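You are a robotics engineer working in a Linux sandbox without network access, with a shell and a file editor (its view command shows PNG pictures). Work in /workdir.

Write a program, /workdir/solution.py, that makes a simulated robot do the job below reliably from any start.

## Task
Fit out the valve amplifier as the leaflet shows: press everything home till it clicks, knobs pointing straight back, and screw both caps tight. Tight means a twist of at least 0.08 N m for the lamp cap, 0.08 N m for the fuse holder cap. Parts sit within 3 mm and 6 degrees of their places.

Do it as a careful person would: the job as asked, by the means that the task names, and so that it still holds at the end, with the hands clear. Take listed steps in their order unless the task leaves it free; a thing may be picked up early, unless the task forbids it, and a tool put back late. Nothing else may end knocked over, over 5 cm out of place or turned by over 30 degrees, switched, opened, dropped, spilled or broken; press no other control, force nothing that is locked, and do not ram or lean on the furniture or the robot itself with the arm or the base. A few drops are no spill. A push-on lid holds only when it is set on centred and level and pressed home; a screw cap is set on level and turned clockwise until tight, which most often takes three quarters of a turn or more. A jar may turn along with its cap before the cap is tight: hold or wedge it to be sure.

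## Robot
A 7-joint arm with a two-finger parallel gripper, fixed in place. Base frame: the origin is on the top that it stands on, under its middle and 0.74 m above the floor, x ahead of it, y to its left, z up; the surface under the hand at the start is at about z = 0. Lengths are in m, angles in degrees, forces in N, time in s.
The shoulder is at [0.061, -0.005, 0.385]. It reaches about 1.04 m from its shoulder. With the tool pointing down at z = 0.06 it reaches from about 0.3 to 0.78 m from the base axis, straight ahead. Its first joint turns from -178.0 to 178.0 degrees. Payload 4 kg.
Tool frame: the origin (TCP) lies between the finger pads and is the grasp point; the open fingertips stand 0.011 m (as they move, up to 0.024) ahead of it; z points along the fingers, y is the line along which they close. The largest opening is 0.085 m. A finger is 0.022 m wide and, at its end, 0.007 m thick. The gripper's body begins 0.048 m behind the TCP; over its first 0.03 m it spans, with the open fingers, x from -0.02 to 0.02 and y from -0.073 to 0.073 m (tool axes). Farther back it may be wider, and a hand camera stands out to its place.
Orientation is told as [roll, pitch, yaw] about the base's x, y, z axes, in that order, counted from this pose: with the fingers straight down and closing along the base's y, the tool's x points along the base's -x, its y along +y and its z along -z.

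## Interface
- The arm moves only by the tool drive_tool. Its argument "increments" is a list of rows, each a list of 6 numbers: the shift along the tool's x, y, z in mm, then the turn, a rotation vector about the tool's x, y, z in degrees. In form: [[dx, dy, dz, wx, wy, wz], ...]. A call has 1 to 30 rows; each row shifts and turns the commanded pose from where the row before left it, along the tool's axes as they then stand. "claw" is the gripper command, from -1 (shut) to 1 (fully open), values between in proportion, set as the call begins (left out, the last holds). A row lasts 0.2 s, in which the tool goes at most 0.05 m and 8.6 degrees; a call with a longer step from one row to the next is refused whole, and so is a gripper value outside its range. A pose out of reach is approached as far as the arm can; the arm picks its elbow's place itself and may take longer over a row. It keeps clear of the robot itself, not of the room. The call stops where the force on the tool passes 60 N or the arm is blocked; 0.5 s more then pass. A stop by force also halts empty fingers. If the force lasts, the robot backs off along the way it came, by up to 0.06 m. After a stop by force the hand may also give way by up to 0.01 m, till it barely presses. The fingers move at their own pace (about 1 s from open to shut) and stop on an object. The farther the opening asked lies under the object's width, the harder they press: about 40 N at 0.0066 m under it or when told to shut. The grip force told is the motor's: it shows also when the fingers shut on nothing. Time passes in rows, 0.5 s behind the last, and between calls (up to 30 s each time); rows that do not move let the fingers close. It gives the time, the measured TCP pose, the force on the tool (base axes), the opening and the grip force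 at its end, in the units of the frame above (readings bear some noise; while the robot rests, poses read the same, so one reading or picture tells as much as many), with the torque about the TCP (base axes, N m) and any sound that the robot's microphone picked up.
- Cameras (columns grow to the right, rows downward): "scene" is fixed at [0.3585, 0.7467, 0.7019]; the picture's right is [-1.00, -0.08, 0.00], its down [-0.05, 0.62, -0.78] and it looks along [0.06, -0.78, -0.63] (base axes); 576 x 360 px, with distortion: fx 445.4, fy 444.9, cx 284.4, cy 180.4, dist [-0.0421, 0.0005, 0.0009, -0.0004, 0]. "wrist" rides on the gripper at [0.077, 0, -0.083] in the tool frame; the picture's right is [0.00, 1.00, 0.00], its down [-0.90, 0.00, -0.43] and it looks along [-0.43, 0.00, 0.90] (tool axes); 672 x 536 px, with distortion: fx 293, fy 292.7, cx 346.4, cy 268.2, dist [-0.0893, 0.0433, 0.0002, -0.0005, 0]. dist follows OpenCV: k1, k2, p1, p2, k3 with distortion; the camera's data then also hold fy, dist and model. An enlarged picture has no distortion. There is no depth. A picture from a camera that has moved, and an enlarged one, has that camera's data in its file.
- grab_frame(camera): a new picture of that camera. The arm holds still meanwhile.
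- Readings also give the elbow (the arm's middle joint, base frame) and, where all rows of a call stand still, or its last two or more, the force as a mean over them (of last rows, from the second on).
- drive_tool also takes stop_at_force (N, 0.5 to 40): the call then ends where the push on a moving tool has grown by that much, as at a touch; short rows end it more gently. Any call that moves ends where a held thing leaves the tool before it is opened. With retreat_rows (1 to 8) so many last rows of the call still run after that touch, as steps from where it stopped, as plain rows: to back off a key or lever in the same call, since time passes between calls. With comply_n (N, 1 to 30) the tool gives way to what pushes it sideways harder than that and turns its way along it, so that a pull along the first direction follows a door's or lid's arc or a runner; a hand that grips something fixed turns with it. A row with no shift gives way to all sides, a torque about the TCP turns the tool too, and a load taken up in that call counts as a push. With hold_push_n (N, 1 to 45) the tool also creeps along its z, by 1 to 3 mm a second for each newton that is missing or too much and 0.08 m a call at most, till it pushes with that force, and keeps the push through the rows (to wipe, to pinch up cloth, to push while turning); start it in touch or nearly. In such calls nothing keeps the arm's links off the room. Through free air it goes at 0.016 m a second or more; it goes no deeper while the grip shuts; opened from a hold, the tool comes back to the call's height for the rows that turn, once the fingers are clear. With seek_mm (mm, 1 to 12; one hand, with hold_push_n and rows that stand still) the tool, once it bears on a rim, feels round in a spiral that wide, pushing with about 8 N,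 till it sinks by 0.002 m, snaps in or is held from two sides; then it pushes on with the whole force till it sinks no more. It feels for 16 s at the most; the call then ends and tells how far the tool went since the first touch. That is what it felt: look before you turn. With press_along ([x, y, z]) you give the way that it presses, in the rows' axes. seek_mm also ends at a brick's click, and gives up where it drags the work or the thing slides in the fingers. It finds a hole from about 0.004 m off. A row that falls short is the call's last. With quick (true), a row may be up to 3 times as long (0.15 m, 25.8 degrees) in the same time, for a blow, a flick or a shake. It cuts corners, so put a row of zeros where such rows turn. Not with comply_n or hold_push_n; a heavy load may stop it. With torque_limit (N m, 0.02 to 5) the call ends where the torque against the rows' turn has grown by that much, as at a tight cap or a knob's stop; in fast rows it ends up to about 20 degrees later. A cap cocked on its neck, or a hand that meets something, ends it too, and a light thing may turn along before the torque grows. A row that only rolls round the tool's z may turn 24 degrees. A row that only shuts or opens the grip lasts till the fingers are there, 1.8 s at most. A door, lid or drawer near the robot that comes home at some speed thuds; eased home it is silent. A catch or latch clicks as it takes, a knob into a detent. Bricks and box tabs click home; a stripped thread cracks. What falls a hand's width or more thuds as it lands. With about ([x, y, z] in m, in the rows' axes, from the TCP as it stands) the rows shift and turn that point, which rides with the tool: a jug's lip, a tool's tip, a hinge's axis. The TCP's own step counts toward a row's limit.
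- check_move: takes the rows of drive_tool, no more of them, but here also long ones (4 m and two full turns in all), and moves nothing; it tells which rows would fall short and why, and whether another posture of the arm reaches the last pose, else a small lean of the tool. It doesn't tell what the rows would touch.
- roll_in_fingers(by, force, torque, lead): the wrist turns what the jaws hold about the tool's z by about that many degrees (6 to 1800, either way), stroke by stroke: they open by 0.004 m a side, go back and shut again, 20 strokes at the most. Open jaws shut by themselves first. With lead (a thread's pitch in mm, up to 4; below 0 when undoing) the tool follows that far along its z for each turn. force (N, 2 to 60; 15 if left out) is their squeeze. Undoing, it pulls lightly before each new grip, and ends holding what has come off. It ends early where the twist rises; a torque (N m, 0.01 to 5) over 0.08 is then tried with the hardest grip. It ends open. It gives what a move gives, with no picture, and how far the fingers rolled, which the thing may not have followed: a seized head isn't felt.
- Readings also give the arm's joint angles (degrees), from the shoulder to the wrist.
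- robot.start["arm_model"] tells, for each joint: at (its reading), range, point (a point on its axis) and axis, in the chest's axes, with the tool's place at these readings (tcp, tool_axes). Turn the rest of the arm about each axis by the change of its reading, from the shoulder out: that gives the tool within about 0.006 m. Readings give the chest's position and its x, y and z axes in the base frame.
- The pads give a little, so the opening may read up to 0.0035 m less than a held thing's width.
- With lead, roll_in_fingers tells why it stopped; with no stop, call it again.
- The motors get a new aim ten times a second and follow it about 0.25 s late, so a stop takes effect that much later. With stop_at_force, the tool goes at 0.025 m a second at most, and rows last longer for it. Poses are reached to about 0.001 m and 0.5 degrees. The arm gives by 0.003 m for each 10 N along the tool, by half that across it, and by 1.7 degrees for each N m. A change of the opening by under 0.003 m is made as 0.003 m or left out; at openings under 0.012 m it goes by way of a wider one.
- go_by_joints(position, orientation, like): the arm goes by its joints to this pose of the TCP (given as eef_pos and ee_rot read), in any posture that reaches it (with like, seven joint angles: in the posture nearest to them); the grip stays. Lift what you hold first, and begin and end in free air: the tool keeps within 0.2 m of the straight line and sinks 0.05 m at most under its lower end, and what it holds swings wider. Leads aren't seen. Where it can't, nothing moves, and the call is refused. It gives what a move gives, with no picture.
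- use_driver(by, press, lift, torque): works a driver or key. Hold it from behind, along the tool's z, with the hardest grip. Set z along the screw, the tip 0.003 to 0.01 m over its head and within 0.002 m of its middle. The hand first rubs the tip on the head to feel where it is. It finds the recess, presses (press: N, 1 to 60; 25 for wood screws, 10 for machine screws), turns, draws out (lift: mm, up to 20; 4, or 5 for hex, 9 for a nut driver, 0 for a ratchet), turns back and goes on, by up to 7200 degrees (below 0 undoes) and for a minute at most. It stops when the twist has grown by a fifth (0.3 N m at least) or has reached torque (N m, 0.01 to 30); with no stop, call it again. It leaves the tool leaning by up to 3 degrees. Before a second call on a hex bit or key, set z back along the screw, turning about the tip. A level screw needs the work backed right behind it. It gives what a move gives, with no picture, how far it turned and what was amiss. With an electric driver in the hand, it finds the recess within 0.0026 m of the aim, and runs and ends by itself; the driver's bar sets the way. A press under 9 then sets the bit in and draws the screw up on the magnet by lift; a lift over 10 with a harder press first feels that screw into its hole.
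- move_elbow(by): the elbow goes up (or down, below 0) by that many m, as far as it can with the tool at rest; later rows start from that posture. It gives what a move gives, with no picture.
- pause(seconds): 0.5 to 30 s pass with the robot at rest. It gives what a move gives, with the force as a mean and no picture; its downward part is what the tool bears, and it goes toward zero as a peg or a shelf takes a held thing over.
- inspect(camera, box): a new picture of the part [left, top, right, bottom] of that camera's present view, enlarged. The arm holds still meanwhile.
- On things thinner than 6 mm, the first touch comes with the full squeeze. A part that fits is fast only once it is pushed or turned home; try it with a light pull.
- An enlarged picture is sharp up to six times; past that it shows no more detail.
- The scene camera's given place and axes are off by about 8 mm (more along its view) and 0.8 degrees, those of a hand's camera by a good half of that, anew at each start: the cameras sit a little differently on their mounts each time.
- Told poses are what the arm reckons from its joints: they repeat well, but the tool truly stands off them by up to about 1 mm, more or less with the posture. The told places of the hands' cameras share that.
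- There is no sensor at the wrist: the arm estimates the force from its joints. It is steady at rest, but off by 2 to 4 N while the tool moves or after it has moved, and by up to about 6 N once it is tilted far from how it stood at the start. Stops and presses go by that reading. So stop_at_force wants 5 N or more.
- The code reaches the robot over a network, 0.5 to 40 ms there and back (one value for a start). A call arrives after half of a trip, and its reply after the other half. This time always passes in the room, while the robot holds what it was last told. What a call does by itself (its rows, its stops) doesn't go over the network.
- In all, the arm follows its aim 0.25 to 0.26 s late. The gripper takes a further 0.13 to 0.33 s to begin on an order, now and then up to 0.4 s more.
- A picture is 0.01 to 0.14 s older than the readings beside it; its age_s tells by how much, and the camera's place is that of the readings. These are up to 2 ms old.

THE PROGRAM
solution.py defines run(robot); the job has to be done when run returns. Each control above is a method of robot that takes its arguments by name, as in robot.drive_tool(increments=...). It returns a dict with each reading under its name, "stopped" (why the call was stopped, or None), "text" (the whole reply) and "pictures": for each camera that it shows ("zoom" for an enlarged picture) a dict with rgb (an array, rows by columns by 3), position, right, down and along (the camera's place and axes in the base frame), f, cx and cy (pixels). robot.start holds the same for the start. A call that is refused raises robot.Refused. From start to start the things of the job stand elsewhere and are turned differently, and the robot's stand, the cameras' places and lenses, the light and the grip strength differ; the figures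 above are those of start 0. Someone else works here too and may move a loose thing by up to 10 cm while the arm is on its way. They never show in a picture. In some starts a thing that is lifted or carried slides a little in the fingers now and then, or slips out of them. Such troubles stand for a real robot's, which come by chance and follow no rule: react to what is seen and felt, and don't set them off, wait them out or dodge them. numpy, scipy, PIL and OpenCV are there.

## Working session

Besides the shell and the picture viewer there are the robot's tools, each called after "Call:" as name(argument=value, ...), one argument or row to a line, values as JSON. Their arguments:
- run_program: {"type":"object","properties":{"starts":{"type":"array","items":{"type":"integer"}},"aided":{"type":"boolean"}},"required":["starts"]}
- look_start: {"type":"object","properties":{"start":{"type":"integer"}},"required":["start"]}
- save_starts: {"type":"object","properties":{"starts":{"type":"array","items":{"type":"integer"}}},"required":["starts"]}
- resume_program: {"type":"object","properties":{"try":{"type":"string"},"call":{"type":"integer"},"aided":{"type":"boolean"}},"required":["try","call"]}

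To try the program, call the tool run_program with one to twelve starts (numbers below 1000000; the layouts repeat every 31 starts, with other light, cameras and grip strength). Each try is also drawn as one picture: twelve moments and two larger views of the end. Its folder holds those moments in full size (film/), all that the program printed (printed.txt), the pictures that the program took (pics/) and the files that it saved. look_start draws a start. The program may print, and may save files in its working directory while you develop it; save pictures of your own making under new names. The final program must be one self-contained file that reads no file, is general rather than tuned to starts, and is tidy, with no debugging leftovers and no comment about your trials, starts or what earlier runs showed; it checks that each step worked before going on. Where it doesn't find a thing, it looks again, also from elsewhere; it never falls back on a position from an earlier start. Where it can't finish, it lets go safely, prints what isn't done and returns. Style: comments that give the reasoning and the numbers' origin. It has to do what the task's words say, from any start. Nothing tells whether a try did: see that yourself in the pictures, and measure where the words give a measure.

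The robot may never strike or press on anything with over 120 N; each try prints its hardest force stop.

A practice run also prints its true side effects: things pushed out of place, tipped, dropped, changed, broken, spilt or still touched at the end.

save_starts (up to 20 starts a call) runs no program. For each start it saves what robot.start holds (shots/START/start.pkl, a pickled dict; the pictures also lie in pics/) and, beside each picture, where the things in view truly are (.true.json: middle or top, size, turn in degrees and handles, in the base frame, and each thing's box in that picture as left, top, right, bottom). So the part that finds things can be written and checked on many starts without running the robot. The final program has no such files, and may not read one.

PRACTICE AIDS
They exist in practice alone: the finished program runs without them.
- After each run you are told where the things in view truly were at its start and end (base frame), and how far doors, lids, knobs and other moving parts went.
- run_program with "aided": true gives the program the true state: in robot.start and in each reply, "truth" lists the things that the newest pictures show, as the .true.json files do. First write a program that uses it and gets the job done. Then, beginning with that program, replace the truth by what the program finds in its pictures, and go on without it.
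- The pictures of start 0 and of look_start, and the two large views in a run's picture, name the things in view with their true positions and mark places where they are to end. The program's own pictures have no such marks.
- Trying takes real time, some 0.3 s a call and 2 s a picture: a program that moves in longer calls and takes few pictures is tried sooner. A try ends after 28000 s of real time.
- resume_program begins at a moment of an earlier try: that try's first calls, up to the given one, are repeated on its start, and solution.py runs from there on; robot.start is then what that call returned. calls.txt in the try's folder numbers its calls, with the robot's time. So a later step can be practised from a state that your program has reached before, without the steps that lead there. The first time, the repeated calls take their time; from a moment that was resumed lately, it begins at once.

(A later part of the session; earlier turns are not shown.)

Call:
run_program(
  starts=[68,115,99,100,103,109,121,105],
)

```text
start 68: the program ran to its end; ended at 1515 s after 900 calls; force stops 0; side effects: none; picture: runs/031_start68/film.png
truly, at the start (base frame, m): amplifier chassis middle [0.287, 0.262, 0.057], turned -91.0 degrees; preamp valve middle [0.238, 0.632, 0.041], turned -90.0 degrees; valve shield middle [0.354, 0.042, 0.02], turned 142.0 degrees; preamp valve middle [0.19, 0.541, 0.011], turned -97.0 degrees; valve shield middle [0.365, -0.02, 0.022], turned -80.0 degrees; preamp valve middle [0.238, 0.512, 0.041], turned -90.0 degrees; valve shield middle [0.36, -0.154, 0.022], turned -91.0 degrees; power valve middle [0.3, 0.632, 0.05], turned -90.0 degrees; power valve middle [0.3, 0.572, 0.05], turned -90.0 degrees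; rectifier valve middle [0.3, 0.512, 0.055], turned -90.0 degrees; amplifier knob middle [0.298, 0.003, 0.017], turned -70.0 degrees; amplifier knob middle [0.298, -0.059, 0.017], turned -125.0 degrees; amplifier knob middle [0.298, -0.121, 0.017], turned -40.0 degrees; amplifier knob middle [0.255, -0.009, 0.017], turned -100.0 degrees; amplifier knob middle [0.255, -0.071, 0.017], turned -60.0 degrees; amplifier knob middle [0.255, -0.133, 0.017], turned -145.0 degrees
truly, at the end (base frame, m): amplifier chassis middle [0.285, 0.263, 0.057], turned -92.0 degrees; valve shield middle [0.285, 0.303, 0.083], turned -17.0 degrees; preamp valve middle [0.286, 0.303, 0.081], turned -72.0 degrees; valve shield middle [0.287, 0.358, 0.083], turned -33.0 degrees; valve shield middle [0.288, 0.413, 0.083], turned 119.0 degrees; power valve middle [0.281, 0.176, 0.094], turned -137.0 degrees; power valve middle [0.283, 0.238, 0.094], turned 13.0 degrees; rectifier valve middle [0.278, 0.113, 0.1], turned -107.0 degrees; amplifier knob middle [0.215, 0.2, 0.064], turned -92.0 degrees; amplifier knob middle [0.22, 0.332, 0.064], turned -90.0 degrees; amplifier knob middle [0.221, 0.376, 0.064], turned -92.0 degrees; amplifier knob middle [0.218, 0.288, 0.064], turned -92.0 degrees; amplifier knob middle [0.223, 0.42, 0.064], turned -93.0 degrees; amplifier knob middle [0.217, 0.244, 0.064], turned -91.0 degrees; lamp cap middle [0.214, 0.15, 0.073], turned 44.0 degrees; fuse holder cap middle [0.212, 0.103, 0.079], turned -47.0 degrees
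done 19 t1515 cpu91 calls 900 rss 532 0 troubles

start 115: the program ran to its end; ended at 1303 s after 814 calls; force stops 0; side effects: none; picture: runs/031_start115/film.png
truly, at the start (base frame, m): amplifier chassis middle [0.283, 0.174, 0.057], turned -91.0 degrees; mains fuse middle [0.208, -0.195, 0.024], turned -90.0 degrees; preamp valve middle [0.191, 0.543, 0.011], turned 105.0 degrees; valve shield middle [0.361, -0.109, 0.022], turned 171.0 degrees; preamp valve middle [0.238, 0.472, 0.041], turned -90.0 degrees; valve shield middle [0.348, -0.165, 0.039], turned -90.0 degrees; preamp valve middle [0.238, 0.412, 0.041], turned -90.0 degrees; valve shield middle [0.517, -0.195, 0.014], turned -172.0 degrees; power valve middle [0.3, 0.532, 0.05], turned -90.0 degrees; power valve middle [0.3, 0.472, 0.05], turned -90.0 degrees; rectifier valve middle [0.3, 0.412, 0.055], turned -90.0 degrees; amplifier knob middle [0.298, -0.097, 0.017], turned -70.0 degrees; amplifier knob middle [0.298, -0.159, 0.017], turned -125.0 degrees; amplifier knob middle [0.298, -0.221, 0.017], turned -40.0 degrees; amplifier knob middle [0.255, -0.109, 0.017], turned -100.0 degrees; amplifier knob middle [0.255, -0.171, 0.017], turned -60.0 degrees
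truly, at the end (base frame, m): amplifier chassis middle [0.283, 0.174, 0.057], turned -91.0 degrees; valve shield middle [0.282, 0.269, 0.083], turned 149.0 degrees; valve shield middle [0.282, 0.324, 0.083], turned 89.0 degrees; valve shield middle [0.281, 0.214, 0.083], turned 179.0 degrees; power valve middle [0.281, 0.149, 0.094], turned -120.0 degrees; power valve middle [0.28, 0.087, 0.094], turned -99.0 degrees; rectifier valve middle [0.279, 0.024, 0.099], turned -166.0 degrees; amplifier knob middle [0.214, 0.11, 0.064], turned -90.0 degrees; amplifier knob middle [0.215, 0.154, 0.064], turned -90.0 degrees; amplifier knob middle [0.215, 0.242, 0.064], turned -91.0 degrees; amplifier knob middle [0.215, 0.198, 0.064], turned -91.0 degrees; amplifier knob middle [0.216, 0.33, 0.064], turned -91.0 degrees; amplifier knob middle [0.216, 0.286, 0.064], turned -91.0 degrees; lamp cap middle [0.214, 0.06, 0.073], turned -45.0 degrees; fuse holder cap middle [0.213, 0.013, 0.079], turned -45.0 degrees; knob board middle [0.28, -0.165, 0.01], turned -90.0 degrees
done 19 t1303 cpu72 calls 814 rss 465 1 troubles 621:the preamp valve has shifted

start 99: the program ran to its end; ended at 1591 s after 979 calls; force stops 0; side effects: none; picture: runs/031_start99/film.png
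truly, at the start (base frame, m): amplifier chassis middle [0.287, 0.262, 0.057], turned -91.0 degrees; preamp valve middle [0.238, 0.632, 0.041], turned -90.0 degrees; valve shield middle [0.354, 0.042, 0.02], turned 142.0 degrees; preamp valve middle [0.19, 0.541, 0.011], turned -97.0 degrees; valve shield middle [0.365, -0.02, 0.022], turned -80.0 degrees; preamp valve middle [0.238, 0.512, 0.041], turned -90.0 degrees; valve shield middle [0.36, -0.154, 0.022], turned -91.0 degrees; power valve middle [0.3, 0.632, 0.05], turned -90.0 degrees; power valve middle [0.3, 0.572, 0.05], turned -90.0 degrees; rectifier valve middle [0.3, 0.512, 0.055], turned -90.0 degrees; amplifier knob middle [0.298, 0.003, 0.017], turned -70.0 degrees; amplifier knob middle [0.298, -0.059, 0.017], turned -125.0 degrees; amplifier knob middle [0.298, -0.121, 0.017], turned -40.0 degrees; amplifier knob middle [0.255, -0.009, 0.017], turned -100.0 degrees; amplifier knob middle [0.255, -0.071, 0.017], turned -60.0 degrees; amplifier knob middle [0.255, -0.133, 0.017], turned -145.0 degrees
truly, at the end (base frame, m): amplifier chassis middle [0.287, 0.262, 0.057], turned -91.0 degrees; valve shield middle [0.286, 0.302, 0.083], turned -16.0 degrees; preamp valve middle [0.286, 0.302, 0.081], turned -61.0 degrees; power valve middle [0.283, 0.175, 0.094], turned -101.0 degrees; power valve middle [0.284, 0.237, 0.094], turned -91.0 degrees; rectifier valve middle [0.281, 0.112, 0.099], turned -106.0 degrees; amplifier knob middle [0.217, 0.199, 0.064], turned -91.0 degrees; amplifier knob middle [0.218, 0.243, 0.064], turned -91.0 degrees; amplifier knob middle [0.22, 0.331, 0.064], turned -93.0 degrees; amplifier knob middle [0.219, 0.287, 0.064], turned -91.0 degrees; amplifier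 knob middle [0.222, 0.375, 0.064], turned -90.0 degrees; lamp cap middle [0.216, 0.149, 0.073], turned 43.0 degrees; fuse holder cap middle [0.215, 0.102, 0.079], turned -46.0 degrees; knob board middle [0.28, -0.065, 0.01], turned -90.0 degrees; amplifier leaflet middle [0.548, 0.222, 0.133], turned -84.0 degrees
done 19 t1591 cpu112 calls 979 rss 550 2 troubles 341:the bulb is not where it should be | 792:the part slipped out of the fingers

start 100: the program ran to its end; ended at 1259 s after 780 calls; force stops 0; side effects: none; picture: runs/031_start100/film.png
truly, at the start (base frame, m): amplifier chassis middle [0.288, 0.216, 0.057], turned -89.0 degrees; preamp valve middle [0.192, 0.599, 0.011], turned 164.0 degrees; valve shield middle [0.392, 0.0, 0.014], turned 68.0 degrees; preamp valve middle [0.238, 0.522, 0.041], turned -90.0 degrees; valve shield middle [0.372, -0.124, 0.022], turned 95.0 degrees; preamp valve middle [0.238, 0.462, 0.041], turned -90.0 degrees; valve shield middle [0.384, -0.204, 0.021], turned 18.0 degrees; power valve middle [0.3, 0.582, 0.05], turned -90.0 degrees; power valve middle [0.3, 0.522, 0.05], turned -90.0 degrees; rectifier valve middle [0.3, 0.462, 0.055], turned -90.0 degrees; amplifier knob middle [0.298, -0.047, 0.017], turned -70.0 degrees; amplifier knob middle [0.298, -0.109, 0.017], turned -125.0 degrees; amplifier knob middle [0.298, -0.171, 0.017], turned -40.0 degrees; amplifier knob middle [0.255, -0.059, 0.017], turned -100.0 degrees; amplifier knob middle [0.255, -0.121, 0.017], turned -60.0 degrees; amplifier knob middle [0.255, -0.183, 0.017], turned -145.0 degrees
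truly, at the end (base frame, m): amplifier chassis middle [0.288, 0.216, 0.057], turned -89.0 degrees; preamp valve middle [0.286, 0.256, 0.081], turned 32.0 degrees; valve shield middle [0.286, 0.256, 0.083], turned 16.0 degrees; valve shield middle [0.285, 0.311, 0.083], turned 18.0 degrees; valve shield middle [0.284, 0.366, 0.083], turned 109.0 degrees; power valve middle [0.288, 0.129, 0.094], turned -105.0 degrees; power valve middle [0.287, 0.191, 0.094], turned -89.0 degrees; rectifier valve middle [0.288, 0.065, 0.099], turned -104.0 degrees; amplifier knob middle [0.222, 0.15, 0.064], turned -89.0 degrees; amplifier knob middle [0.218, 0.37, 0.064], turned -91.0 degrees; amplifier knob middle [0.22, 0.238, 0.064], turned -88.0 degrees; amplifier knob middle [0.221, 0.194, 0.064], turned -89.0 degrees; amplifier knob middle [0.219, 0.282, 0.064], turned -89.0 degrees; amplifier knob middle [0.219, 0.326, 0.064], turned -88.0 degrees; lamp cap middle [0.222, 0.1, 0.073], turned -44.0 degrees; fuse holder cap middle [0.223, 0.053, 0.079], turned -44.0 degrees
done 19 t1259 cpu70 calls 780 rss 524 0 troubles

start 103: the program ran to its end; ended at 1042 s after 677 calls; force stops 0; side effects: none; picture: runs/031_start103/film.png
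truly, at the start (base frame, m): amplifier chassis middle [0.346, -0.035, 0.057], turned -137.0 degrees; mains fuse middle [0.045, -0.25, 0.024], turned -135.0 degrees; preamp valve middle [0.577, 0.25, 0.041], turned -137.0 degrees; valve shield middle [0.211, -0.281, 0.039], turned -135.0 degrees; preamp valve middle [0.533, 0.21, 0.041], turned -137.0 degrees; valve shield middle [0.165, -0.327, 0.039], turned -135.0 degrees; preamp valve middle [0.489, 0.169, 0.041], turned -137.0 degrees; valve shield middle [0.138, -0.378, 0.022], turned 60.0 degrees; power valve middle [0.619, 0.205, 0.05], turned -137.0 degrees; power valve middle [0.575, 0.164, 0.05], turned -137.0 degrees; rectifier valve middle [0.531, 0.123, 0.055], turned -137.0 degrees; amplifier knob middle [0.178, -0.244, 0.017], turned -115.0 degrees; amplifier knob middle [0.134, -0.288, 0.017], turned -170.0 degrees; amplifier knob middle [0.09, -0.332, 0.017], turned -85.0 degrees; amplifier knob middle [0.139, -0.222, 0.017], turned -145.0 degrees; amplifier knob middle [0.095, -0.266, 0.017], turned -105.0 degrees
truly, at the end (base frame, m): amplifier chassis middle [0.346, -0.035, 0.057], turned -137.0 degrees; valve shield middle [0.414, 0.031, 0.083], turned -76.0 degrees; valve shield middle [0.455, 0.069, 0.083], turned -77.0 degrees; valve shield middle [0.374, -0.007, 0.083], turned 147.0 degrees; power valve middle [0.281, -0.093, 0.094], turned -152.0 degrees; power valve middle [0.327, -0.051, 0.094], turned -167.0 degrees; rectifier valve middle [0.235, -0.136, 0.099], turned 148.0 degrees; amplifier knob middle [0.252, -0.03, 0.064], turned -136.0 degrees; amplifier knob middle [0.413, 0.12, 0.064], turned -138.0 degrees; amplifier knob middle [0.317, 0.03, 0.064], turned -136.0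 degrees; amplifier knob middle [0.349, 0.06, 0.064], turned -135.0 degrees; amplifier knob middle [0.381, 0.09, 0.064], turned -137.0 degrees; amplifier knob middle [0.285, 0.0, 0.064], turned -139.0 degrees; lamp cap middle [0.216, -0.064, 0.073], turned -90.0 degrees; fuse holder cap middle [0.182, -0.096, 0.079], turned -92.0 degrees; knob board middle [0.117, -0.279, 0.01], turned -135.0 degrees
done 19 t1042 cpu56 calls 677 rss 465 1 troubles 589:the shield has shifted

start 109: the program ran to its end; ended at 1189 s after 769 calls; force stops 0; side effects: none; picture: runs/031_start109/film.png
truly, at the start (base frame, m): amplifier chassis middle [0.28, 0.21, 0.057], turned -90.0 degrees; preamp valve middle [0.249, 0.591, 0.041], turned -94.0 degrees; valve shield middle [0.386, -0.024, 0.02], turned 6.0 degrees; preamp valve middle [0.245, 0.531, 0.041], turned -94.0 degrees; valve shield middle [0.348, -0.115, 0.039], turned -90.0 degrees; preamp valve middle [0.204, 0.418, 0.011], turned -4.0 degrees; valve shield middle [0.348, -0.18, 0.039], turned -90.0 degrees; power valve middle [0.311, 0.586, 0.05], turned -94.0 degrees; power valve middle [0.306, 0.526, 0.05], turned -94.0 degrees; rectifier valve middle [0.302, 0.466, 0.055], turned -94.0 degrees; amplifier knob middle [0.298, -0.047, 0.017], turned -70.0 degrees; amplifier knob middle [0.298, -0.109, 0.017], turned -125.0 degrees; amplifier knob middle [0.298, -0.171, 0.017], turned -40.0 degrees; amplifier knob middle [0.255, -0.059, 0.017], turned -100.0 degrees; amplifier knob middle [0.255, -0.121, 0.017], turned -60.0 degrees; amplifier knob middle [0.255, -0.183, 0.017], turned -145.0 degrees
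truly, at the end (base frame, m): amplifier chassis middle [0.28, 0.21, 0.057], turned -90.0 degrees; valve shield middle [0.278, 0.25, 0.083], turned 171.0 degrees; valve shield middle [0.278, 0.305, 0.083], turned -30.0 degrees; valve shield middle [0.278, 0.36, 0.083], turned -125.0 degrees; power valve middle [0.278, 0.123, 0.094], turned -120.0 degrees; power valve middle [0.278, 0.185, 0.094], turned -116.0 degrees; rectifier valve middle [0.278, 0.06, 0.099], turned -165.0 degrees; amplifier knob middle [0.212, 0.189, 0.064], turned -91.0 degrees; amplifier knob middle [0.212, 0.321, 0.064], turned -92.0 degrees; amplifier knob middle [0.212, 0.145, 0.064], turned -88.0 degrees; amplifier knob middle [0.212, 0.233, 0.064], turned -90.0 degrees; amplifier knob middle [0.212, 0.365, 0.064], turned -88.0 degrees; amplifier knob middle [0.212, 0.277, 0.064], turned -89.0 degrees; lamp cap middle [0.212, 0.095, 0.073], turned -45.0 degrees; fuse holder cap middle [0.212, 0.048, 0.079], turned -45.0 degrees; knob board middle [0.28, -0.115, 0.01], turned -90.0 degrees
done 19 t1189 cpu68 calls 769 rss 522 1 troubles 668:the shield has shifted

start 121: the program ran to its end; ended at 1476 s after 897 calls; force stops 1, the hardest at 60 N; side effects: none; picture: runs/031_start121/film.png
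truly, at the start (base frame, m): amplifier chassis middle [0.28, 0.21, 0.057], turned -90.0 degrees; mains fuse middle [0.208, -0.145, 0.024], turned -90.0 degrees; preamp valve middle [0.238, 0.582, 0.041], turned -90.0 degrees; valve shield middle [0.369, -0.054, 0.022], turned 150.0 degrees; preamp valve middle [0.238, 0.522, 0.041], turned -90.0 degrees; valve shield middle [0.348, -0.115, 0.039], turned -90.0 degrees; preamp valve middle [0.226, 0.417, 0.011], turned 166.0 degrees; valve shield middle [0.348, -0.18, 0.039], turned -90.0 degrees; power valve middle [0.3, 0.582, 0.05], turned -90.0 degrees; power valve middle [0.3, 0.522, 0.05], turned -90.0 degrees; rectifier valve middle [0.3, 0.462, 0.055], turned -90.0 degrees; amplifier knob middle [0.298, -0.047, 0.017], turned -70.0 degrees; amplifier knob middle [0.298, -0.109, 0.017], turned -125.0 degrees; amplifier knob middle [0.298, -0.171, 0.017], turned -40.0 degrees; amplifier knob middle [0.255, -0.059, 0.017], turned -100.0 degrees; amplifier knob middle [0.255, -0.121, 0.017], turned -60.0 degrees
truly, at the end (base frame, m): amplifier chassis middle [0.28, 0.21, 0.057], turned -90.0 degrees; valve shield middle [0.278, 0.25, 0.083], turned 1.0 degrees; valve shield middle [0.278, 0.305, 0.083], turned -15.0 degrees; valve shield middle [0.278, 0.36, 0.083], turned -30.0 degrees; power valve middle [0.278, 0.123, 0.094], turned -93.0 degrees; power valve middle [0.278, 0.185, 0.094], turned -120.0 degrees; rectifier valve middle [0.278, 0.06, 0.099], turned -155.0 degrees; amplifier knob middle [0.212, 0.145, 0.064], turned -90.0 degrees; amplifier knob middle [0.212, 0.233, 0.064], turned -89.0 degrees; amplifier knob middle [0.212, 0.277, 0.064], turned -90.0 degrees; amplifier knob middle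 [0.212, 0.321, 0.064], turned -89.0 degrees; amplifier knob middle [0.212, 0.189, 0.064], turned -89.0 degrees; amplifier knob middle [0.212, 0.365, 0.064], turned -90.0 degrees; lamp cap middle [0.212, 0.095, 0.073], turned -45.0 degrees; fuse holder cap middle [0.212, 0.048, 0.079], turned -45.0 degrees; knob board middle [0.28, -0.115, 0.01], turned -90.0 degrees
done 19 t1476 cpu69 calls 897 rss 479 3 troubles 405:the part slipped out of the fingers | 452:the part slipped out of the fingers | 808:the shield has shifted

start 105: the program ran to its end; ended at 730 s after 518 calls; force stops 0; side effects: none; picture: runs/031_start105/film.png
truly, at the start (base frame, m): amplifier chassis middle [0.274, 0.158, 0.057], turned -91.0 degrees; preamp valve middle [0.189, 0.439, 0.01], turned 158.0 degrees; valve shield middle [0.364, -0.092, 0.022], turned 156.0 degrees; preamp valve middle [0.157, 0.476, 0.01], turned 100.0 degrees; valve shield middle [0.348, -0.165, 0.039], turned -90.0 degrees; preamp valve middle [0.238, 0.412, 0.041], turned -90.0 degrees; valve shield middle [0.511, -0.29, 0.014], turned 157.0 degrees; power valve middle [0.3, 0.532, 0.05], turned -90.0 degrees; power valve middle [0.3, 0.472, 0.05], turned -90.0 degrees; rectifier valve middle [0.3, 0.412, 0.055], turned -90.0 degrees; amplifier knob middle [0.298, -0.097, 0.017], turned -70.0 degrees; amplifier knob middle [0.298, -0.159, 0.017], turned -125.0 degrees; amplifier knob middle [0.298, -0.221, 0.017], turned -40.0 degrees; amplifier knob middle [0.255, -0.109, 0.017], turned -100.0 degrees; amplifier knob middle [0.255, -0.171, 0.017], turned -60.0 degrees; amplifier knob middle [0.255, -0.233, 0.017], turned -145.0 degrees
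truly, at the end (base frame, m): amplifier chassis middle [0.274, 0.158, 0.057], turned -91.0 degrees; preamp valve middle [0.189, 0.439, 0.01], turned 158.0 degrees; valve shield middle [0.36, -0.09, 0.022], turned 152.0 degrees; preamp valve middle [0.157, 0.476, 0.01], turned 100.0 degrees; valve shield middle [0.348, -0.165, 0.039], turned -90.0 degrees; preamp valve middle [0.238, 0.412, 0.041], turned -90.0 degrees; valve shield middle [0.511, -0.29, 0.014], turned 157.0 degrees; power valve middle [0.3, 0.532, 0.05], turned -90.0 degrees; power valve middle [0.3, 0.472, 0.05], turned -90.0 degrees; rectifier valve middle [0.3, 0.412, 0.055], turned -90.0 degrees; amplifier knob middle [0.207, 0.182, 0.064], turned -91.0 degrees; amplifier knob middle [0.208, 0.27, 0.064], turned -91.0 degrees; amplifier knob middle [0.225, 0.16, 0.061], turned 45.0 degrees; amplifier knob middle [0.206, 0.138, 0.064], turned -90.0 degrees; amplifier knob middle [0.207, 0.226, 0.064], turned -91.0 degrees; amplifier knob middle [0.209, 0.314, 0.064], turned -92.0 degrees
done 5 t730 cpu108 calls 518 rss 532 13 troubles 193:the part slipped out of the fingers | 309:the fingers cannot get at the knob | 340:the fingers cannot get at the knob
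```

```bash
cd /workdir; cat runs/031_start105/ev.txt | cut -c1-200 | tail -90
```

```text
241 t380  grip w20.8/21.0 f43 off (0.6 -0.2 -0.1)
245 t386  held 83/45 d (-0.6 0.7 -1.0) a2.0 spin1.2 TAKEN 
246 t386  refit s0.71 (0.1 0.3 0.0) 0.09
250 t397 STOP stopped in row 2: it sank and bears again, or is held from two sides; the commanded pose is now the measured o
253 t398  trued by 2.2 left -0.3
256 t401  inserted foot (-0.1 0.3 54.8) clicks 1
259 t404  glance knob 66/66 d (0.1 0.1 -0.8) a1.1 z53.7 ptr -0.5  
259 t404 == seat 4 knob
259 t404 PLAN knob (254 -108 16) up0 c1.4 a22 h7 tilt22 -> seat cpu0
263 t409  glance knob 82/55 d (0.5 0.9 -0.0) a0.1 z7.4 ptr -9.3  
267 t414  grip w20.8/21.0 f43 off (0.3 -0.5 -0.1)
271 t420  held 81/49 d (-0.8 -0.4 -0.3) a1.7 spin-1.2 TAKEN 
272 t420  refit s0.75 (-0.2 -0.1 -0.1) -0.09
276 t432 STOP stopped in row 2: it sank and bears again, or is held from two sides; the commanded pose is now the measured o
281 t434  trued by 9.3 left 1.0
284 t438  inserted foot (0.0 0.3 53.0) clicks 1
287 t440  glance knob 89/75 d (0.5 0.5 -0.2) a0.9 z54.2 ptr 10.5  
287 t440 PLAN knob (205 140 63) up1 c1.2 a15 h3 tilt16 -> seat cpu0
290 t442  glance knob 84/76 d (0.2 -0.1 -0.0) a0.1 z54.2 ptr 10.3  
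294 t448  grip w20.8/21.0 f43 off (-0.5 0.3 -0.7)
295 t450 HEARD pop
298 t451  held 80/56 d (-0.7 -0.4 -0.2) a0.7 spin-0.5 TAKEN 
299 t451  refit s0.76 (-0.3 -0.2 -0.0) 0.00
303 t455  trued by 0.0 left -0.5
306 t459  inserted foot (0.2 -0.3 53.9) clicks 1
309 t461  glance knob 82/81 d (0.5 0.4 -0.3) a0.9 z54.2 ptr 0.3  
309 t461 == seat 5 knob
309 t461 PLAN None cpu1
309 t461 PLAN None cpu0
309 t461 PLAN None cpu1
309 t461 TROUBLE the fingers cannot get at the knob
328 t486  glance4 knob 13/47 d (-1.4 5.4 -0.0) a0.5 z69.9 ptr -179.0  FAIL
328 t486 study (216.3 154.9) missing {'knob': 1}
340 t513 examine knob (224 161 61) LY34/180 71/84 ok 
340 t513 PLAN None cpu2
340 t513 PLAN None cpu0
340 t513 PLAN None cpu2
340 t513 TROUBLE the fingers cannot get at the knob
357 t537 study (224.2 161.4) missing {}
357 t537 PLAN None cpu2
357 t537 PLAN None cpu0
357 t537 PLAN None cpu2
357 t537 TROUBLE the fingers cannot get at the knob
373 t556 study (224.3 161.3) missing {}
373 t556 PLAN None cpu2
373 t556 PLAN None cpu0
373 t556 PLAN None cpu2
373 t556 TROUBLE the fingers cannot get at the knob
389 t575 study (224.2 161.4) missing {}
389 t575 PLAN None cpu1
389 t575 PLAN None cpu0
389 t575 PLAN None cpu2
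389 t575 TROUBLE the fingers cannot get at the knob
405 t594 study (224.4 161.4) missing {}
405 t594 PLAN None cpu2
405 t594 PLAN None cpu0
405 t594 PLAN None cpu2
405 t594 TROUBLE the fingers cannot get at the knob
421 t614 study (224.2 161.2) missing {}
421 t614 PLAN None cpu2
421 t614 PLAN None cpu0
421 t614 PLAN None cpu2
421 t614 TROUBLE the fingers cannot get at the knob
437 t633 study (224.2 161.3) missing {}
437 t633 PLAN None cpu2
437 t633 PLAN None cpu0
437 t633 PLAN None cpu2
437 t633 TROUBLE the fingers cannot get at the knob
453 t652 study (224.2 161.3) missing {}
453 t652 PLAN None cpu2
453 t652 PLAN None cpu0
453 t652 PLAN None cpu2
453 t652 TROUBLE the fingers cannot get at the knob
469 t671 study (224.3 161.3) missing {}
469 t671 PLAN None cpu1
469 t671 PLAN None cpu0
469 t671 PLAN None cpu2
469 t671 TROUBLE the fingers cannot get at the knob
485 t689 study (224.3 161.2) missing {}
485 t689 PLAN None cpu2
485 t689 PLAN None cpu0
485 t689 PLAN None cpu2
485 t689 TROUBLE the fingers cannot get at the knob
501 t709 study (224.3 161.4) missing {}
501 t709 PLAN None cpu2
501 t709 PLAN None cpu0
501 t709 PLAN None cpu2
501 t709 TROUBLE the fingers cannot get at the knob
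517 t728 study (224.2 161.3) missing {}
517 t728 GAVE UP gave up on the knob
```

```bash
cd /workdir; grep -n -B8 -A12 -E "TROUBLE|STOP" runs/031_start121/ev.txt | cut -c1-180 | head -150
```

```text
17-119 t214  inserted foot (0.0 0.3 54.8) clicks 1
18-122 t217  glance knob 92/83 d (-0.0 -0.1 -0.9) a1.3 z54.3 ptr -0.3  
19-122 t217 == seat 1 knob
20-122 t217 PLAN knob (256 -58 16) up0 c0.5 a15 h7 tilt15 -> seat cpu0
21-126 t223  glance knob 88/77 d (-0.5 0.6 -0.0) a0.1 z8.0 ptr -10.3  
22-130 t228  grip w20.8/21.0 f49 off (0.8 -0.4 0.4)
23-134 t234  held 94/25 d (-0.4 0.1 -0.4) a1.4 spin0.3 TAKEN 
24-135 t234  refit s0.82 (-0.2 0.5 0.0) 0.00
25:139 t245 STOP stopped in row 2: it sank and bears again, or is held from two sides; the commanded pose is now the measured o
26-140 t245  trued by 0.0 left -0.3
27-142 t247  inserted foot (0.1 0.3 55.2) clicks 1
28-145 t250  glance knob 94/65 d (0.3 -0.1 -0.5) a1.4 z54.7 ptr 0.7  
29-145 t250 == seat 2 knob
30-145 t250 PLAN knob (299 -170 17) up0 c0.2 a0 h3 tilt0 -> seat cpu0
31-149 t256  glance knob 88/74 d (0.3 0.3 -0.0) a0.1 z8.1 ptr 50.2  
32-153 t261  grip w20.8/21.0 f49 off (0.1 -0.2 -0.2)
33-157 t268  held 95/57 d (-0.1 0.9 -0.1) a0.9 spin0.1 TAKEN 
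34-158 t268  refit s0.82 (0.2 0.0 0.0) -0.04
35-162 t271  trued by 0.0 left 0.0
36-164 t274  inserted foot (0.3 -0.1 55.2) clicks 1
37-167 t277  glance knob 99/80 d (-0.0 0.2 -0.6) a2.4 z54.6 ptr 0.4  
--
91-314 t476 PLAN fuse cap (211 -92 18) up0 c0.8 a22 h9 tilt22 -> seat cpu0
92-318 t481  glance fuse cap 95/71 d (-0.8 0.5 0.0) a0.1 z8.0   
93-322 t486  grip w20.8/21.0 f49 off (-0.7 -0.4 0.0)
94-325 t490  held 87/54 d (0.0 -0.1 -0.1) a0.9  TAKEN 
95-326 t490  refit s0.86 (-0.6 0.7 -0.0) 0.28
96-329 t494  inserted foot (-0.0 -0.3 70.8) clicks 0
97-332 t496  glance fuse cap 91/73 d (0.3 -0.1 -0.1) a0.5 z71.2   
98-332 t496  stroke tilt30 sweep105
99:405 t644 STOP stopped in row 15: the held thing left the tool; the commanded pose is now the measured one
100:405 t644 TROUBLE the part slipped out of the fingers
101-428 t678 study (204.1 55.4) missing {}
102-428 t678  stroke tilt30 sweep105
103:452 t730 STOP stopped in row 15: the held thing left the tool; the commanded pose is now the measured one
104:452 t730 TROUBLE the part slipped out of the fingers
105-475 t766 study (203.4 52.1) missing {}
106-475 t766  stroke tilt22 sweep90
107-560 t933  screwed True
108-561 t933  glance fuse cap 95/64 d (0.2 0.2 -1.0) a0.2 z68.1   
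109-561 t933 == seat 9 lamp cap
110-561 t933 PLAN lamp cap (211 -44 23) up1 c0.7 a22 h6 tilt21 -> seat cpu0
111-565 t937  glance lamp cap 82/36 d (-0.2 0.1 0.0) a0.1 z8.9   
112-569 t942  grip w22.4/23.0 f49 off (-0.6 0.1 0.4)
113-573 t947  held 86/46 d (-0.2 -0.2 0.5) a1.6  TAKEN 
114-574 t947  refit s0.84 (-0.4 -0.1 0.0) -0.03
115-577 t951  inserted foot (1.1 0.7 62.2) clicks 0
116-580 t954  glance lamp cap 91/41 d (0.6 0.8 0.9) a0.4 z62.4   
--
147-746 t1240 == seat 13 shield
148-746 t1240 PLAN shield (350 -179 38) up0 c0.2 a0 h24 tilt0 -> seat cpu0
149-751 t1250  glance shield 86/65 d (-1.6 0.4 -0.1) a0.1 z7.7   
150-755 t1256  grip w28.8/29.0 f49 off (0.8 0.2 0.0)
151-759 t1265  held 88/44 d (-0.4 -0.7 -0.6) a0.1  TAKEN 
152-760 t1265  refit s0.76 (-0.8 0.1 -0.0) -0.01
153-766 t1274  inserted foot (0.8 0.9 49.9) clicks 0
154-769 t1277  glance shield 88/89 d (0.2 -0.6 -0.2) a0.2 z52.4   
155:778 t1292 STOP stopped in row 3: the force on the tool passed its limit at 60 N (the readings are from after the stop); the c
156-780 t1295  top press True
157-780 t1295 == seat 14 shield
158-780 t1295 PLAN shield (350 -114 38) up0 c0.2 a0 h24 tilt0 -> seat cpu0
159-785 t1306  glance shield 82/65 d (-1.6 -0.2 -0.1) a0.2 z7.8   
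160-789 t1312  grip w27.5/29.0 f49 off (0.6 0.3 -0.1)
161-793 t1318  held 89/46 d (0.1 -0.5 -0.6) a0.1  TAKEN 
162-794 t1318  refit s0.70 (0.3 0.1 -0.0) -0.01
163-800 t1328  inserted foot (-0.2 -0.3 51.6) clicks 1
164-802 t1331 == seat 15 shield
165-802 t1331 PLAN shield (371 -53 22) LY-137/90 c2.3 a30 h24 tilt60 -> seat cpu0
166-808 t1347  glance shield 75/78 d (-3.6 2.5 -0.1) a0.3 z22.2   
167:808 t1347 TROUBLE the shield has shifted
168-810 t1350 PLAN shield (367 -50 22) LY-137/89 c2.3 a30 h24 tilt59 -> seat cpu0
169-814 t1354  glance shield 74/76 d (0.7 -0.1 -0.1) a0.1 z22.1   
170-817 t1357  sound dz0.0 tool0.2
171-818 t1359  grip w27.5/29.0 f49 off (0.1 -0.3 -0.3)
172-824 t1372  held 93/86 d (1.6 -0.4 5.3) a4.1  TAKEN 
173-825 t1372  refit s0.70 (-0.4 0.3 -0.0) -0.12
174-831 t1382  inserted foot (-1.1 0.5 52.0) clicks 1
175-833 t1385 == seat 16 power valve
176-833 t1385 PLAN power valve (301 522 49) up0 c0.2 a0 h41 tilt0 -> seat cpu0
177-838 t1392  glance power valve 82/83 d (-0.4 0.3 0.0) a0.2 z9.1   
178-842 t1398  grip w28.5/28.0 f49 off (-0.3 0.1 -0.5)
179-846 t1404  held 77/87 d (0.3 0.1 0.5) a0.4  TAKEN 
```

```bash
cd /workdir; grep -n -E "^(33[0-9]|34[0-9]|38[5-9]|39[0-9]|40[0-8]|44[0-9]|45[0-3]|76[0-9]|77[0-9]|780) " runs/031_start121/log.txt | cut -d: -f2- | cut -c1-220; sed -n 28,52p runs/031_start105/ev.txt | cut -c1-200
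```

```text
330 drive incre=1 claw=-0.22 t 494.8 [210.3, 48.5, 102.5] [0, -21, -166] F [1.2, 1.7, -1.5] Tz -0.01 w 32.8 0 q [20, 40, 5, 140, -10, 21, 8]  
331 drive incre=5 t 496.3 [211.0, 46.7, 143.6] [0, -21, -166] F [0.0, 1.5, -3.3] Tz 0.02 w 32.8 0 q [21, 32, 7, 140, -7, 30, 7]  
332 inspect
333 drive incre=1 claw=-0.22 t 497.8 [210.9, 46.6, 143.3] [0, -21, -166] F [0.0, 1.5, -3.3] Tz 0.02 w 32.8 0 q [21, 32, 7, 140, -7, 30, 7]  
334 drive incre=8 t 500.1 [214.2, 51.0, 144.3] [0, -30, -120] F [-1.0, 1.4, 0.1] Tz 0.17 w 32.8 0 q [42, 36, 5, 135, 13, 37, 10]  
335 drive incre=6 stop_=7.0 t 501.8 [213.4, 49.8, 115.4] [0, -31, -120] F [0.3, 2.3, 0.6] Tz 0.19 w 32.8 0 q [42, 42, 5, 135, 14, 32, 9]  
336 drive incre=2 stop_=7.0 t 502.7 [214.1, 50.9, 109.9] [0, -31, -120] F [2.9, 0.5, 1.1] Tz 0.01 w 32.8 0 q [42, 43, 5, 135, 14, 32, 9]  
337 drive incre=2 stop_=7.0 t 503.6 [213.8, 50.8, 104.9] [0, -30, -120] F [0.2, 1.6, -1.1] Tz 0.17 w 32.8 0 q [42, 44, 6, 135, 14, 30, 9]  
338 drive incre=1 claw=-0.81 t 504.9 [213.6, 50.8, 105.0] [0, -30, -120] F [-0.1, 2.0, -0.6] Tz 0.14 w 20.3 48 q [42, 44, 6, 135, 14, 30, 9]  
339 drive incre=15 hold_=6 t 508.5 [213.9, 45.5, 104.7] [-1, -30, 135] F [1.0, 2.3, 5.3] Tz -0.04 w 20.3 49 q [-16, 44, -1, 140, -35, 26, 5]  
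340 drive incre=2 hold_=2 t 509.4 [213.8, 45.5, 104.7] [-1, -30, 135] F [2.8, 3.5, 1.8] Tz -0.02 w 20.3 49 q [-16, 44, -2, 140, -35, 26, 5]  
341 drive incre=1 claw=-0.22 t 511.1 [213.8, 45.6, 104.6] [-1, -30, 135] F [-0.1, 1.9, -1.4] Tz -0.03 w 33.3 0 q [-16, 44, -2, 140, -35, 26, 5]  
342 drive incre=15 t 514.6 [212.5, 50.4, 102.9] [-1, -31, -120] F [1.3, -0.2, -2.2] Tz -0.06 w 33.3 0 q [41, 45, 4, 135, 16, 30, 7]  
343 drive incre=2 t 515.5 [213.9, 50.7, 103.9] [0, -30, -120] F [0.8, 0.8, -3.0] Tz -0.07 w 33.3 0 q [41, 44, 4, 135, 16, 30, 7]  
344 drive incre=1 claw=-0.81 t 517.0 [213.7, 50.8, 104.0] [0, -30, -120] F [0.4, 1.4, -2.2] Tz -0.13 w 20.8 49 q [41, 44, 4, 135, 16, 30, 7]  
345 drive incre=15 t 520.6 [214.1, 45.6, 103.7] [0, -30, 135] F [2.3, 4.7, -0.4] Tz 0.1 w 20.8 49 q [-15, 45, -1, 140, -35, 26, 4]  
346 drive incre=1 claw=-0.22 t 522.1 [214.2, 45.7, 103.7] [0, -30, 135] F [-0.8, 0.2, -1.5] Tz -0.03 w 32.8 0 q [-15, 45, -1, 140, -35, 26, 4]  
347 drive incre=15 t 525.6 [212.6, 49.2, 105.0] [0, -30, -120] F [1.0, 0.1, -2.1] Tz -0.01 w 32.8 0 q [42, 44, 5, 136, 16, 29, 7]  
348 drive incre=2 t 526.5 [213.2, 50.4, 104.8] [-1, -30, -120] F [1.0, 1.4, -2.4] Tz 0.0 w 32.8 0 q [41, 44, 4, 135, 16, 30, 7]  
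349 drive incre=2 t 527.4 [213.9, 50.6, 103.6] [-1, -30, -120] F [0.0, 0.6, -1.0] Tz 0.07 w 32.8 0 q [41, 44, 4, 135, 15, 30, 7]  
385 drive incre=15 t 605.5 [213.9, 45.6, 102.6] [0, -30, 135] F [2.1, 1.4, -1.1] Tz 0.02 w 20.8 49 q [-16, 45, -2, 140, -34, 25, 3]  
386 drive incre=1 claw=-0.22 t 606.6 [213.5, 44.8, 102.4] [0, -30, 135] F [0.6, 0.8, -2.1] Tz 0.04 w 32.8 0 q [-17, 45, -2, 140, -34, 25, 3]  
387 drive incre=15 t 610.1 [213.0, 50.3, 102.6] [-1, -30, -120] F [1.3, -0.6, -3.3] Tz -0.17 w 32.8 0 q [42, 45, 5, 135, 15, 30, 8]  
388 drive incre=2 t 611.0 [214.1, 50.6, 102.2] [0, -30, -120] F [0.8, 1.7, -1.6] Tz -0.03 w 32.8 0 q [42, 45, 5, 135, 15, 30, 8]  
389 drive incre=1 claw=-0.81 t 612.5 [213.8, 50.8, 102.3] [0, -30, -120] F [-1.1, 2.8, -1.7] Tz -0.04 w 20.3 49 q [42, 45, 5, 135, 15, 30, 8]  
390 drive incre=15 t 616.0 [207.2, 52.1, 102.6] [0, -32, 135] F [-8.3, 14.5, -1.3] Tz 0.0 w 17.9 43 q [-16, 46, -3, 140, -34, 26, 4]  
391 drive incre=1 claw=-0.22 t 617.6 [207.2, 52.5, 102.6] [0, -32, 135] F [-0.1, -0.7, -0.7] Tz -0.16 w 33.3 0 q [-16, 46, -3, 140, -34, 26, 4]  
392 drive incre=15 t 621.2 [218.6, 45.5, 102.0] [1, -31, -121] F [-5.2, 7.0, -0.9] Tz -0.05 w 33.9 5 q [41, 45, 5, 135, 17, 30, 6]  
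393 drive incre=2 t 622.1 [216.2, 46.0, 102.0] [1, -31, -121] F [2.9, 2.4, -2.7] Tz -0.03 w 33.3 0 q [42, 45, 5, 135, 17, 30, 6]  
394 drive incre=2 t 623.0 [214.3, 50.8, 102.8] [0, -30, -121] F [1.2, -0.4, -2.4] Tz -0.06 w 33.3 0 q [41, 44, 4, 135, 16, 30, 6]  
395 drive incre=2 t 623.9 [213.6, 50.1, 102.0] [0, -31, -120] F [0.0, 0.0, -1.6] Tz 0.06 w 33.3 0 q [41, 45, 4, 135, 16, 30, 6]  
396 drive incre=1 claw=-0.81 t 625.2 [213.5, 50.3, 102.1] [0, -31, -120] F [-0.5, 1.1, -1.3] Tz 0.02 w 20.3 49 q [41, 45, 4, 135, 16, 30, 6]  
397 drive incre=15 t 629.2 [203.9, 54.3, 106.0] [0, -32, 135] F [-11.9, 18.3, 2.1] Tz -0.11 w 6.4 6 q [-17, 46, -4, 140, -33, 26, 2]  
398 drive incre=1 claw=-0.22 t 631.4 [203.7, 54.8, 106.4] [-1, -33, 135] F [0.3, -0.4, -3.9] Tz -0.16 w 33.6 0 q [-17, 46, -4, 140, -33, 26, 3]  
399 drive incre=15 t 634.9 [219.1, 45.0, 98.9] [1, -31, -121] F [-11.7, 16.4, -1.8] Tz -0.23 w 35.5 9 q [41, 46, 5, 135, 17, 29, 5]  
400 drive incre=2 t 635.8 [218.4, 45.5, 101.4] [1, -31, -121] F [-2.6, 4.3, -3.9] Tz -0.02 w 33.9 2 q [41, 45, 5, 135, 17, 30, 5]  
401 drive incre=2 t 636.7 [215.1, 49.4, 102.1] [0, -30, -120] F [1.5, 0.1, -2.1] Tz 0.0 w 33.6 0 q [41, 45, 4, 135, 17, 30, 5]  
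402 drive incre=2 t 637.6 [214.7, 50.4, 101.7] [-1, -30, -120] F [4.2, -1.2, -0.9] Tz -0.31 w 33.6 0 q [40, 45, 4, 135, 16, 30, 6]  
403 drive incre=2 t 638.6 [213.6, 50.2, 102.8] [-1, -30, -120] F [1.3, 0.2, -0.6] Tz -0.12 w 33.6 0 q [40, 44, 4, 135, 16, 30, 6]  
404 drive incre=1 claw=-0.81 t 640.1 [213.6, 50.2, 102.8] [-1, -30, -120] F [1.8, 0.0, -0.7] Tz -0.12 w 20.3 48 q [40, 44, 3, 135, 16, 30, 6]  
405 drive incre=15 t 644.2 [202.9, 54.8, 105.4] [-1, -32, 136] F [0.4, 2.8, -0.9] Tz 0.08 w 7.2 0 q [-17, 46, -5, 141, -32, 25, 2]  stopped in row 15: the held thing left the tool; the commanded pose is
406 drive incre=3 t 645.3 [202.4, 54.3, 160.2] [-1, -32, 136] F [0.4, -1.9, -1.9] Tz -0.17 w 7.2 0 q [-14, 33, 0, 141, -27, 37, -4]  
407 drive incre=1 claw=1.0 t 647.2 [202.7, 54.3, 160.1] [-1, -32, 136] F [0.1, -0.7, -0.9] Tz -0.09 w 85.1 0 q [-14, 33, 0, 141, -27, 37, -4]  
408 drive incre=5 t 648.8 [208.2, 59.4, 252.6] [1, -17, 150] F [-0.6, 0.0, -2.3] Tz -0.11 w 85.1 0 q [5, 6, 0, 138, -11, 52, -26]  
440 drive incre=15 t 708.2 [219.9, 45.9, 102.4] [1, -31, -121] F [-14.1, 16.9, 4.3] Tz 0.01 w 35.2 11 q [37, 45, -1, 134, 24, 32, -3]  
441 drive incre=2 t 709.1 [219.2, 46.2, 102.2] [1, -30, -121] F [-2.4, 6.6, -0.1] Tz -0.04 w 33.9 4 q [37, 45, -1, 135, 24, 31, -2]  
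442 drive incre=2 t 710.0 [217.0, 47.9, 104.3] [0, -30, -120] F [1.2, -0.5, -2.5] Tz -0.03 w 33.3 0 q [36, 44, -2, 135, 24, 32, -2]  
443 drive incre=2 t 710.9 [214.3, 50.1, 104.1] [0, -30, -120] F [0.8, -0.8, -1.6] Tz -0.01 w 33.3 0 q [36, 44, -2, 135, 23, 32, -2]  
444 drive incre=1 claw=-0.81 t 712.2 [214.1, 50.2, 104.2] [0, -30, -120] F [-0.6, -0.1, -0.9] Tz 0.04 w 20.3 49 q [36, 44, -2, 135, 23, 32, -2]  
445 drive incre=15 t 716.2 [204.9, 53.4, 107.7] [0, -32, 135] F [-12.0, 18.0, 3.9] Tz -0.01 w 6.1 4 q [-21, 46, -9, 140, -26, 25, -6]  
446 drive incre=1 claw=-0.22 t 718.4 [204.8, 54.1, 107.9] [0, -33, 135] F [1.4, -2.0, -0.7] Tz -0.02 w 33.3 0 q [-21, 46, -9, 140, -26, 25, -6]  
447 drive incre=15 t 721.9 [219.7, 45.3, 100.7] [1, -31, -121] F [-12.5, 15.8, -3.7] Tz -0.04 w 35.2 10 q [38, 45, 0, 135, 24, 31, -2]  
448 drive incre=2 t 722.8 [218.4, 45.1, 103.7] [1, -31, -120] F [-1.7, 2.0, -2.5] Tz -0.1 w 33.6 2 q [38, 45, 0, 135, 24, 31, -1]  
449 drive incre=2 t 723.7 [216.2, 49.4, 104.1] [0, -30, -121] F [1.3, 0.8, -0.8] Tz -0.03 w 33.3 0 q [37, 44, -1, 135, 23, 31, -1]  
450 drive incre=2 t 724.6 [214.2, 50.2, 104.1] [0, -30, -120] F [1.6, 0.5, -0.2] Tz -0.06 w 33.3 0 q [36, 44, -2, 135, 22, 31, -1]  
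451 drive incre=1 claw=-0.81 t 726.0 [213.9, 50.4, 104.2] [0, -30, -120] F [1.5, 1.8, 0.4] Tz -0.13 w 20.3 48 q [37, 44, -2, 135, 23, 31, -1]  
452 drive incre=15 t 730.1 [202.2, 51.5, 109.0] [0, -33, 135] F [-1.4, 1.0, -0.6] Tz 0.03 w 8.0 0 q [-20, 46, -8, 140, -26, 26, -5]  stopped in row 15: the held thing left the tool; the commanded pose is
453 drive incre=3 t 731.2 [202.4, 51.5, 160.5] [0, -32, 135] F [-1.0, 0.3, -4.2] Tz -0.13 w 8.0 0 q [-18, 34, -5, 140, -23, 37, -9]  
760 grab_frame
761 drive incre=2 t 1265.8 [279.7, 363.7, 164.2] [0, 0, -120] F [0.0, -0.6, -0.2] Tz 0.08 w 28.8 48 q [52, 36, -9, 109, 10, 36, -7]  
762 drive incre=2 t 1266.7 [281.4, 363.5, 160.6] [0, 0, -120] F [-0.7, -0.4, -1.9] Tz 0.12 w 28.8 49 q [52, 36, -10, 109, 9, 36, -7]  
763 drive incre=17 stop_=7.0 t 1270.6 [281.0, 364.2, 109.2] [0, 0, -120] F [-1.6, -1.3, 0.8] Tz 0.09 w 28.8 49 q [53, 42, -8, 110, 11, 28, -8]  
764 drive incre=4 hold_=16 t 1271.9 [280.8, 364.1, 101.4] [0, 0, -119] F [-2.2, -4.3, 15.2] Tz 0.14 w 28.8 49 q [53, 44, -8, 110, 11, 27, -8]  
765 drive incre=4 hold_=26 t 1273.2 [281.3, 365.2, 98.2] [0, 0, -119] F [-4.4, -4.6, 22.1] Tz 0.08 w 28.8 49 q [53, 44, -8, 110, 11, 26, -8]  
766 drive incre=3 hold_=3 t 1274.3 [281.4, 364.5, 98.8] [0, 0, -119] F [-2.1, -0.5, 2.8] Tz 0.0 w 28.8 49 q [53, 44, -8, 110, 11, 26, -8]  
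767 drive incre=1 claw=-0.04 t 1275.5 [280.8, 363.7, 97.8] [0, 0, -119] F [-1.5, -0.3, -0.2] Tz 0.04 w 41.3 0 q [53, 44, -8, 111, 11, 26, -8]  
768 drive incre=7 t 1277.4 [281.4, 365.1, 160.4] [0, 0, -119] F [0.8, -2.1, -1.7] Tz -0.04 w 41.3 0 q [52, 36, -10, 109, 10, 36, -7]  
769 inspect
770 drive incre=1 claw=-1.0 t 1279.0 [281.7, 364.0, 160.1] [0, 0, -119] F [-0.2, -1.2, 0.0] Tz 0.05 w 0.0 25 q [52, 36, -10, 109, 10, 36, -7]  
771 drive incre=17 t 1283.0 [277.2, 358.8, 169.1] [0, 0, 0] F [-0.7, -0.9, -1.6] Tz 0.09 w 0.0 26 q [31, 42, -42, 109, 40, 45, 84]  
772 go_by  t 1285.4 [277.7, 359.1, 168.9] [0, 0, 0] F [-2.5, -0.9, -0.6] Tz 0.06 w 0.0 25 q [55, 34, -6, 110, 6, 36, 116]  
773 drive incre=3 stop_=7.0 t 1286.5 [278.0, 358.0, 154.4] [0, 0, 0] F [-0.9, 0.1, -0.6] Tz 0.12 w 0.0 25 q [54, 36, -6, 110, 6, 34, 116]  
774 drive incre=2 stop_=7.0 t 1287.4 [277.1, 357.3, 147.5] [0, 0, 0] F [-0.7, -0.5, 0.4] Tz 0.26 w 0.0 26 q [55, 37, -6, 111, 7, 33, 115]  
775 drive incre=2 stop_=7.0 t 1288.3 [278.1, 359.2, 143.7] [0, 0, 0] F [-1.1, -1.8, 0.0] Tz 0.1 w 0.0 25 q [55, 38, -6, 111, 7, 32, 115]  
776 drive incre=5 stop_=7.0 t 1290.0 [277.8, 359.1, 139.2] [0, 0, 0] F [-2.1, -2.3, 0.4] Tz 0.12 w 0.0 39 q [55, 38, -6, 111, 7, 31, 115]  stopped in row 5: the force on the tool changed by as much as was aske
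777 drive incre=4 hold_=20 t 1291.3 [278.4, 361.6, 138.6] [0, 0, 0] F [-3.3, -3.4, 19.6] Tz 0.08 w 0.0 39 q [54, 38, -6, 111, 7, 31, 115]  
778 drive incre=4 hold_=32 t 1292.3 [278.6, 362.0, 138.1] [0, 0, 0] F [-0.5, -0.4, 0.0] Tz -0.02 w 0.0 36 q [54, 38, -6, 111, 7, 31, 115] snap stopped in row 3: the force on the tool passed its limit at 60 N (the 
779 drive incre=3 hold_=3 t 1293.4 [278.6, 362.1, 138.0] [0, 0, 0] F [-0.9, -1.6, 3.9] Tz -0.02 w 0.0 39 q [54, 38, -6, 111, 7, 31, 115]  
780 drive incre=5 t 1295.0 [277.5, 358.7, 181.7] [0, 0, 0] F [-0.8, -1.4, -2.3] Tz -0.05 w 0.0 26 q [53, 33, -8, 109, 7, 38, 115]  
157 t255  inserted foot (-0.2 -0.4 54.2) clicks 1
160 t258  glance knob 92/86 d (-0.2 0.2 -0.4) a2.3 z54.2 ptr -0.6  
160 t258 == seat 2 knob
160 t258 PLAN knob (254 -169 16) up0 c0.6 a15 h7 tilt15 -> seat cpu0
164 t264  glance knob 77/69 d (0.7 0.4 -0.0) a0.1 z7.3 ptr 30.6  
168 t269  grip w20.4/21.0 f43 off (0.4 -0.1 -0.2)
172 t276  held 85/22 d (-0.5 0.3 -0.7) a1.6 spin0.8 TAKEN 
173 t276  refit s0.71 (0.0 0.1 -0.1) 0.10
177 t279  trued by 0.0 left 0.3
180 t283  inserted foot (0.2 -0.4 54.6) clicks 1
183 t286  glance knob 83/73 d (0.6 -0.2 -0.6) a1.2 z53.9 ptr 0.1  
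183 t286 == seat 3 knob
183 t286 PLAN knob (297 -219 16) up0 c0.6 a8 h3 tilt8 -> seat cpu0
187 t292  glance knob 67/75 d (-0.3 1.0 -0.0) a0.1 z7.6 ptr 50.8  
191 t297  grip w20.8/21.0 f42 off (0.2 -0.4 -0.2)
193 t303 STOP stopped in row 17: the held thing left the tool; the commanded pose is now the measured one
193 t303 TROUBLE the part slipped out of the fingers
221 t340 study (206.0 183.5) missing {'knob': 1}
233 t368 examine knob (216 154 60) LY18/180 76/80 ok 
233 t368 PLAN knob (297 -95 16) up0 c1.3 a22 h7 tilt22 -> seat cpu1
237 t375  glance knob 63/51 d (0.8 -0.2 -0.0) a0.0 z7.6 ptr 21.0  
241 t380  grip w20.8/21.0 f43 off (0.6 -0.2 -0.1)
245 t386  held 83/45 d (-0.6 0.7 -1.0) a2.0 spin1.2 TAKEN 
246 t386  refit s0.71 (0.1 0.3 0.0) 0.09
250 t397 STOP stopped in row 2: it sank and bears again, or is held from two sides; the commanded pose is now the measured o
```

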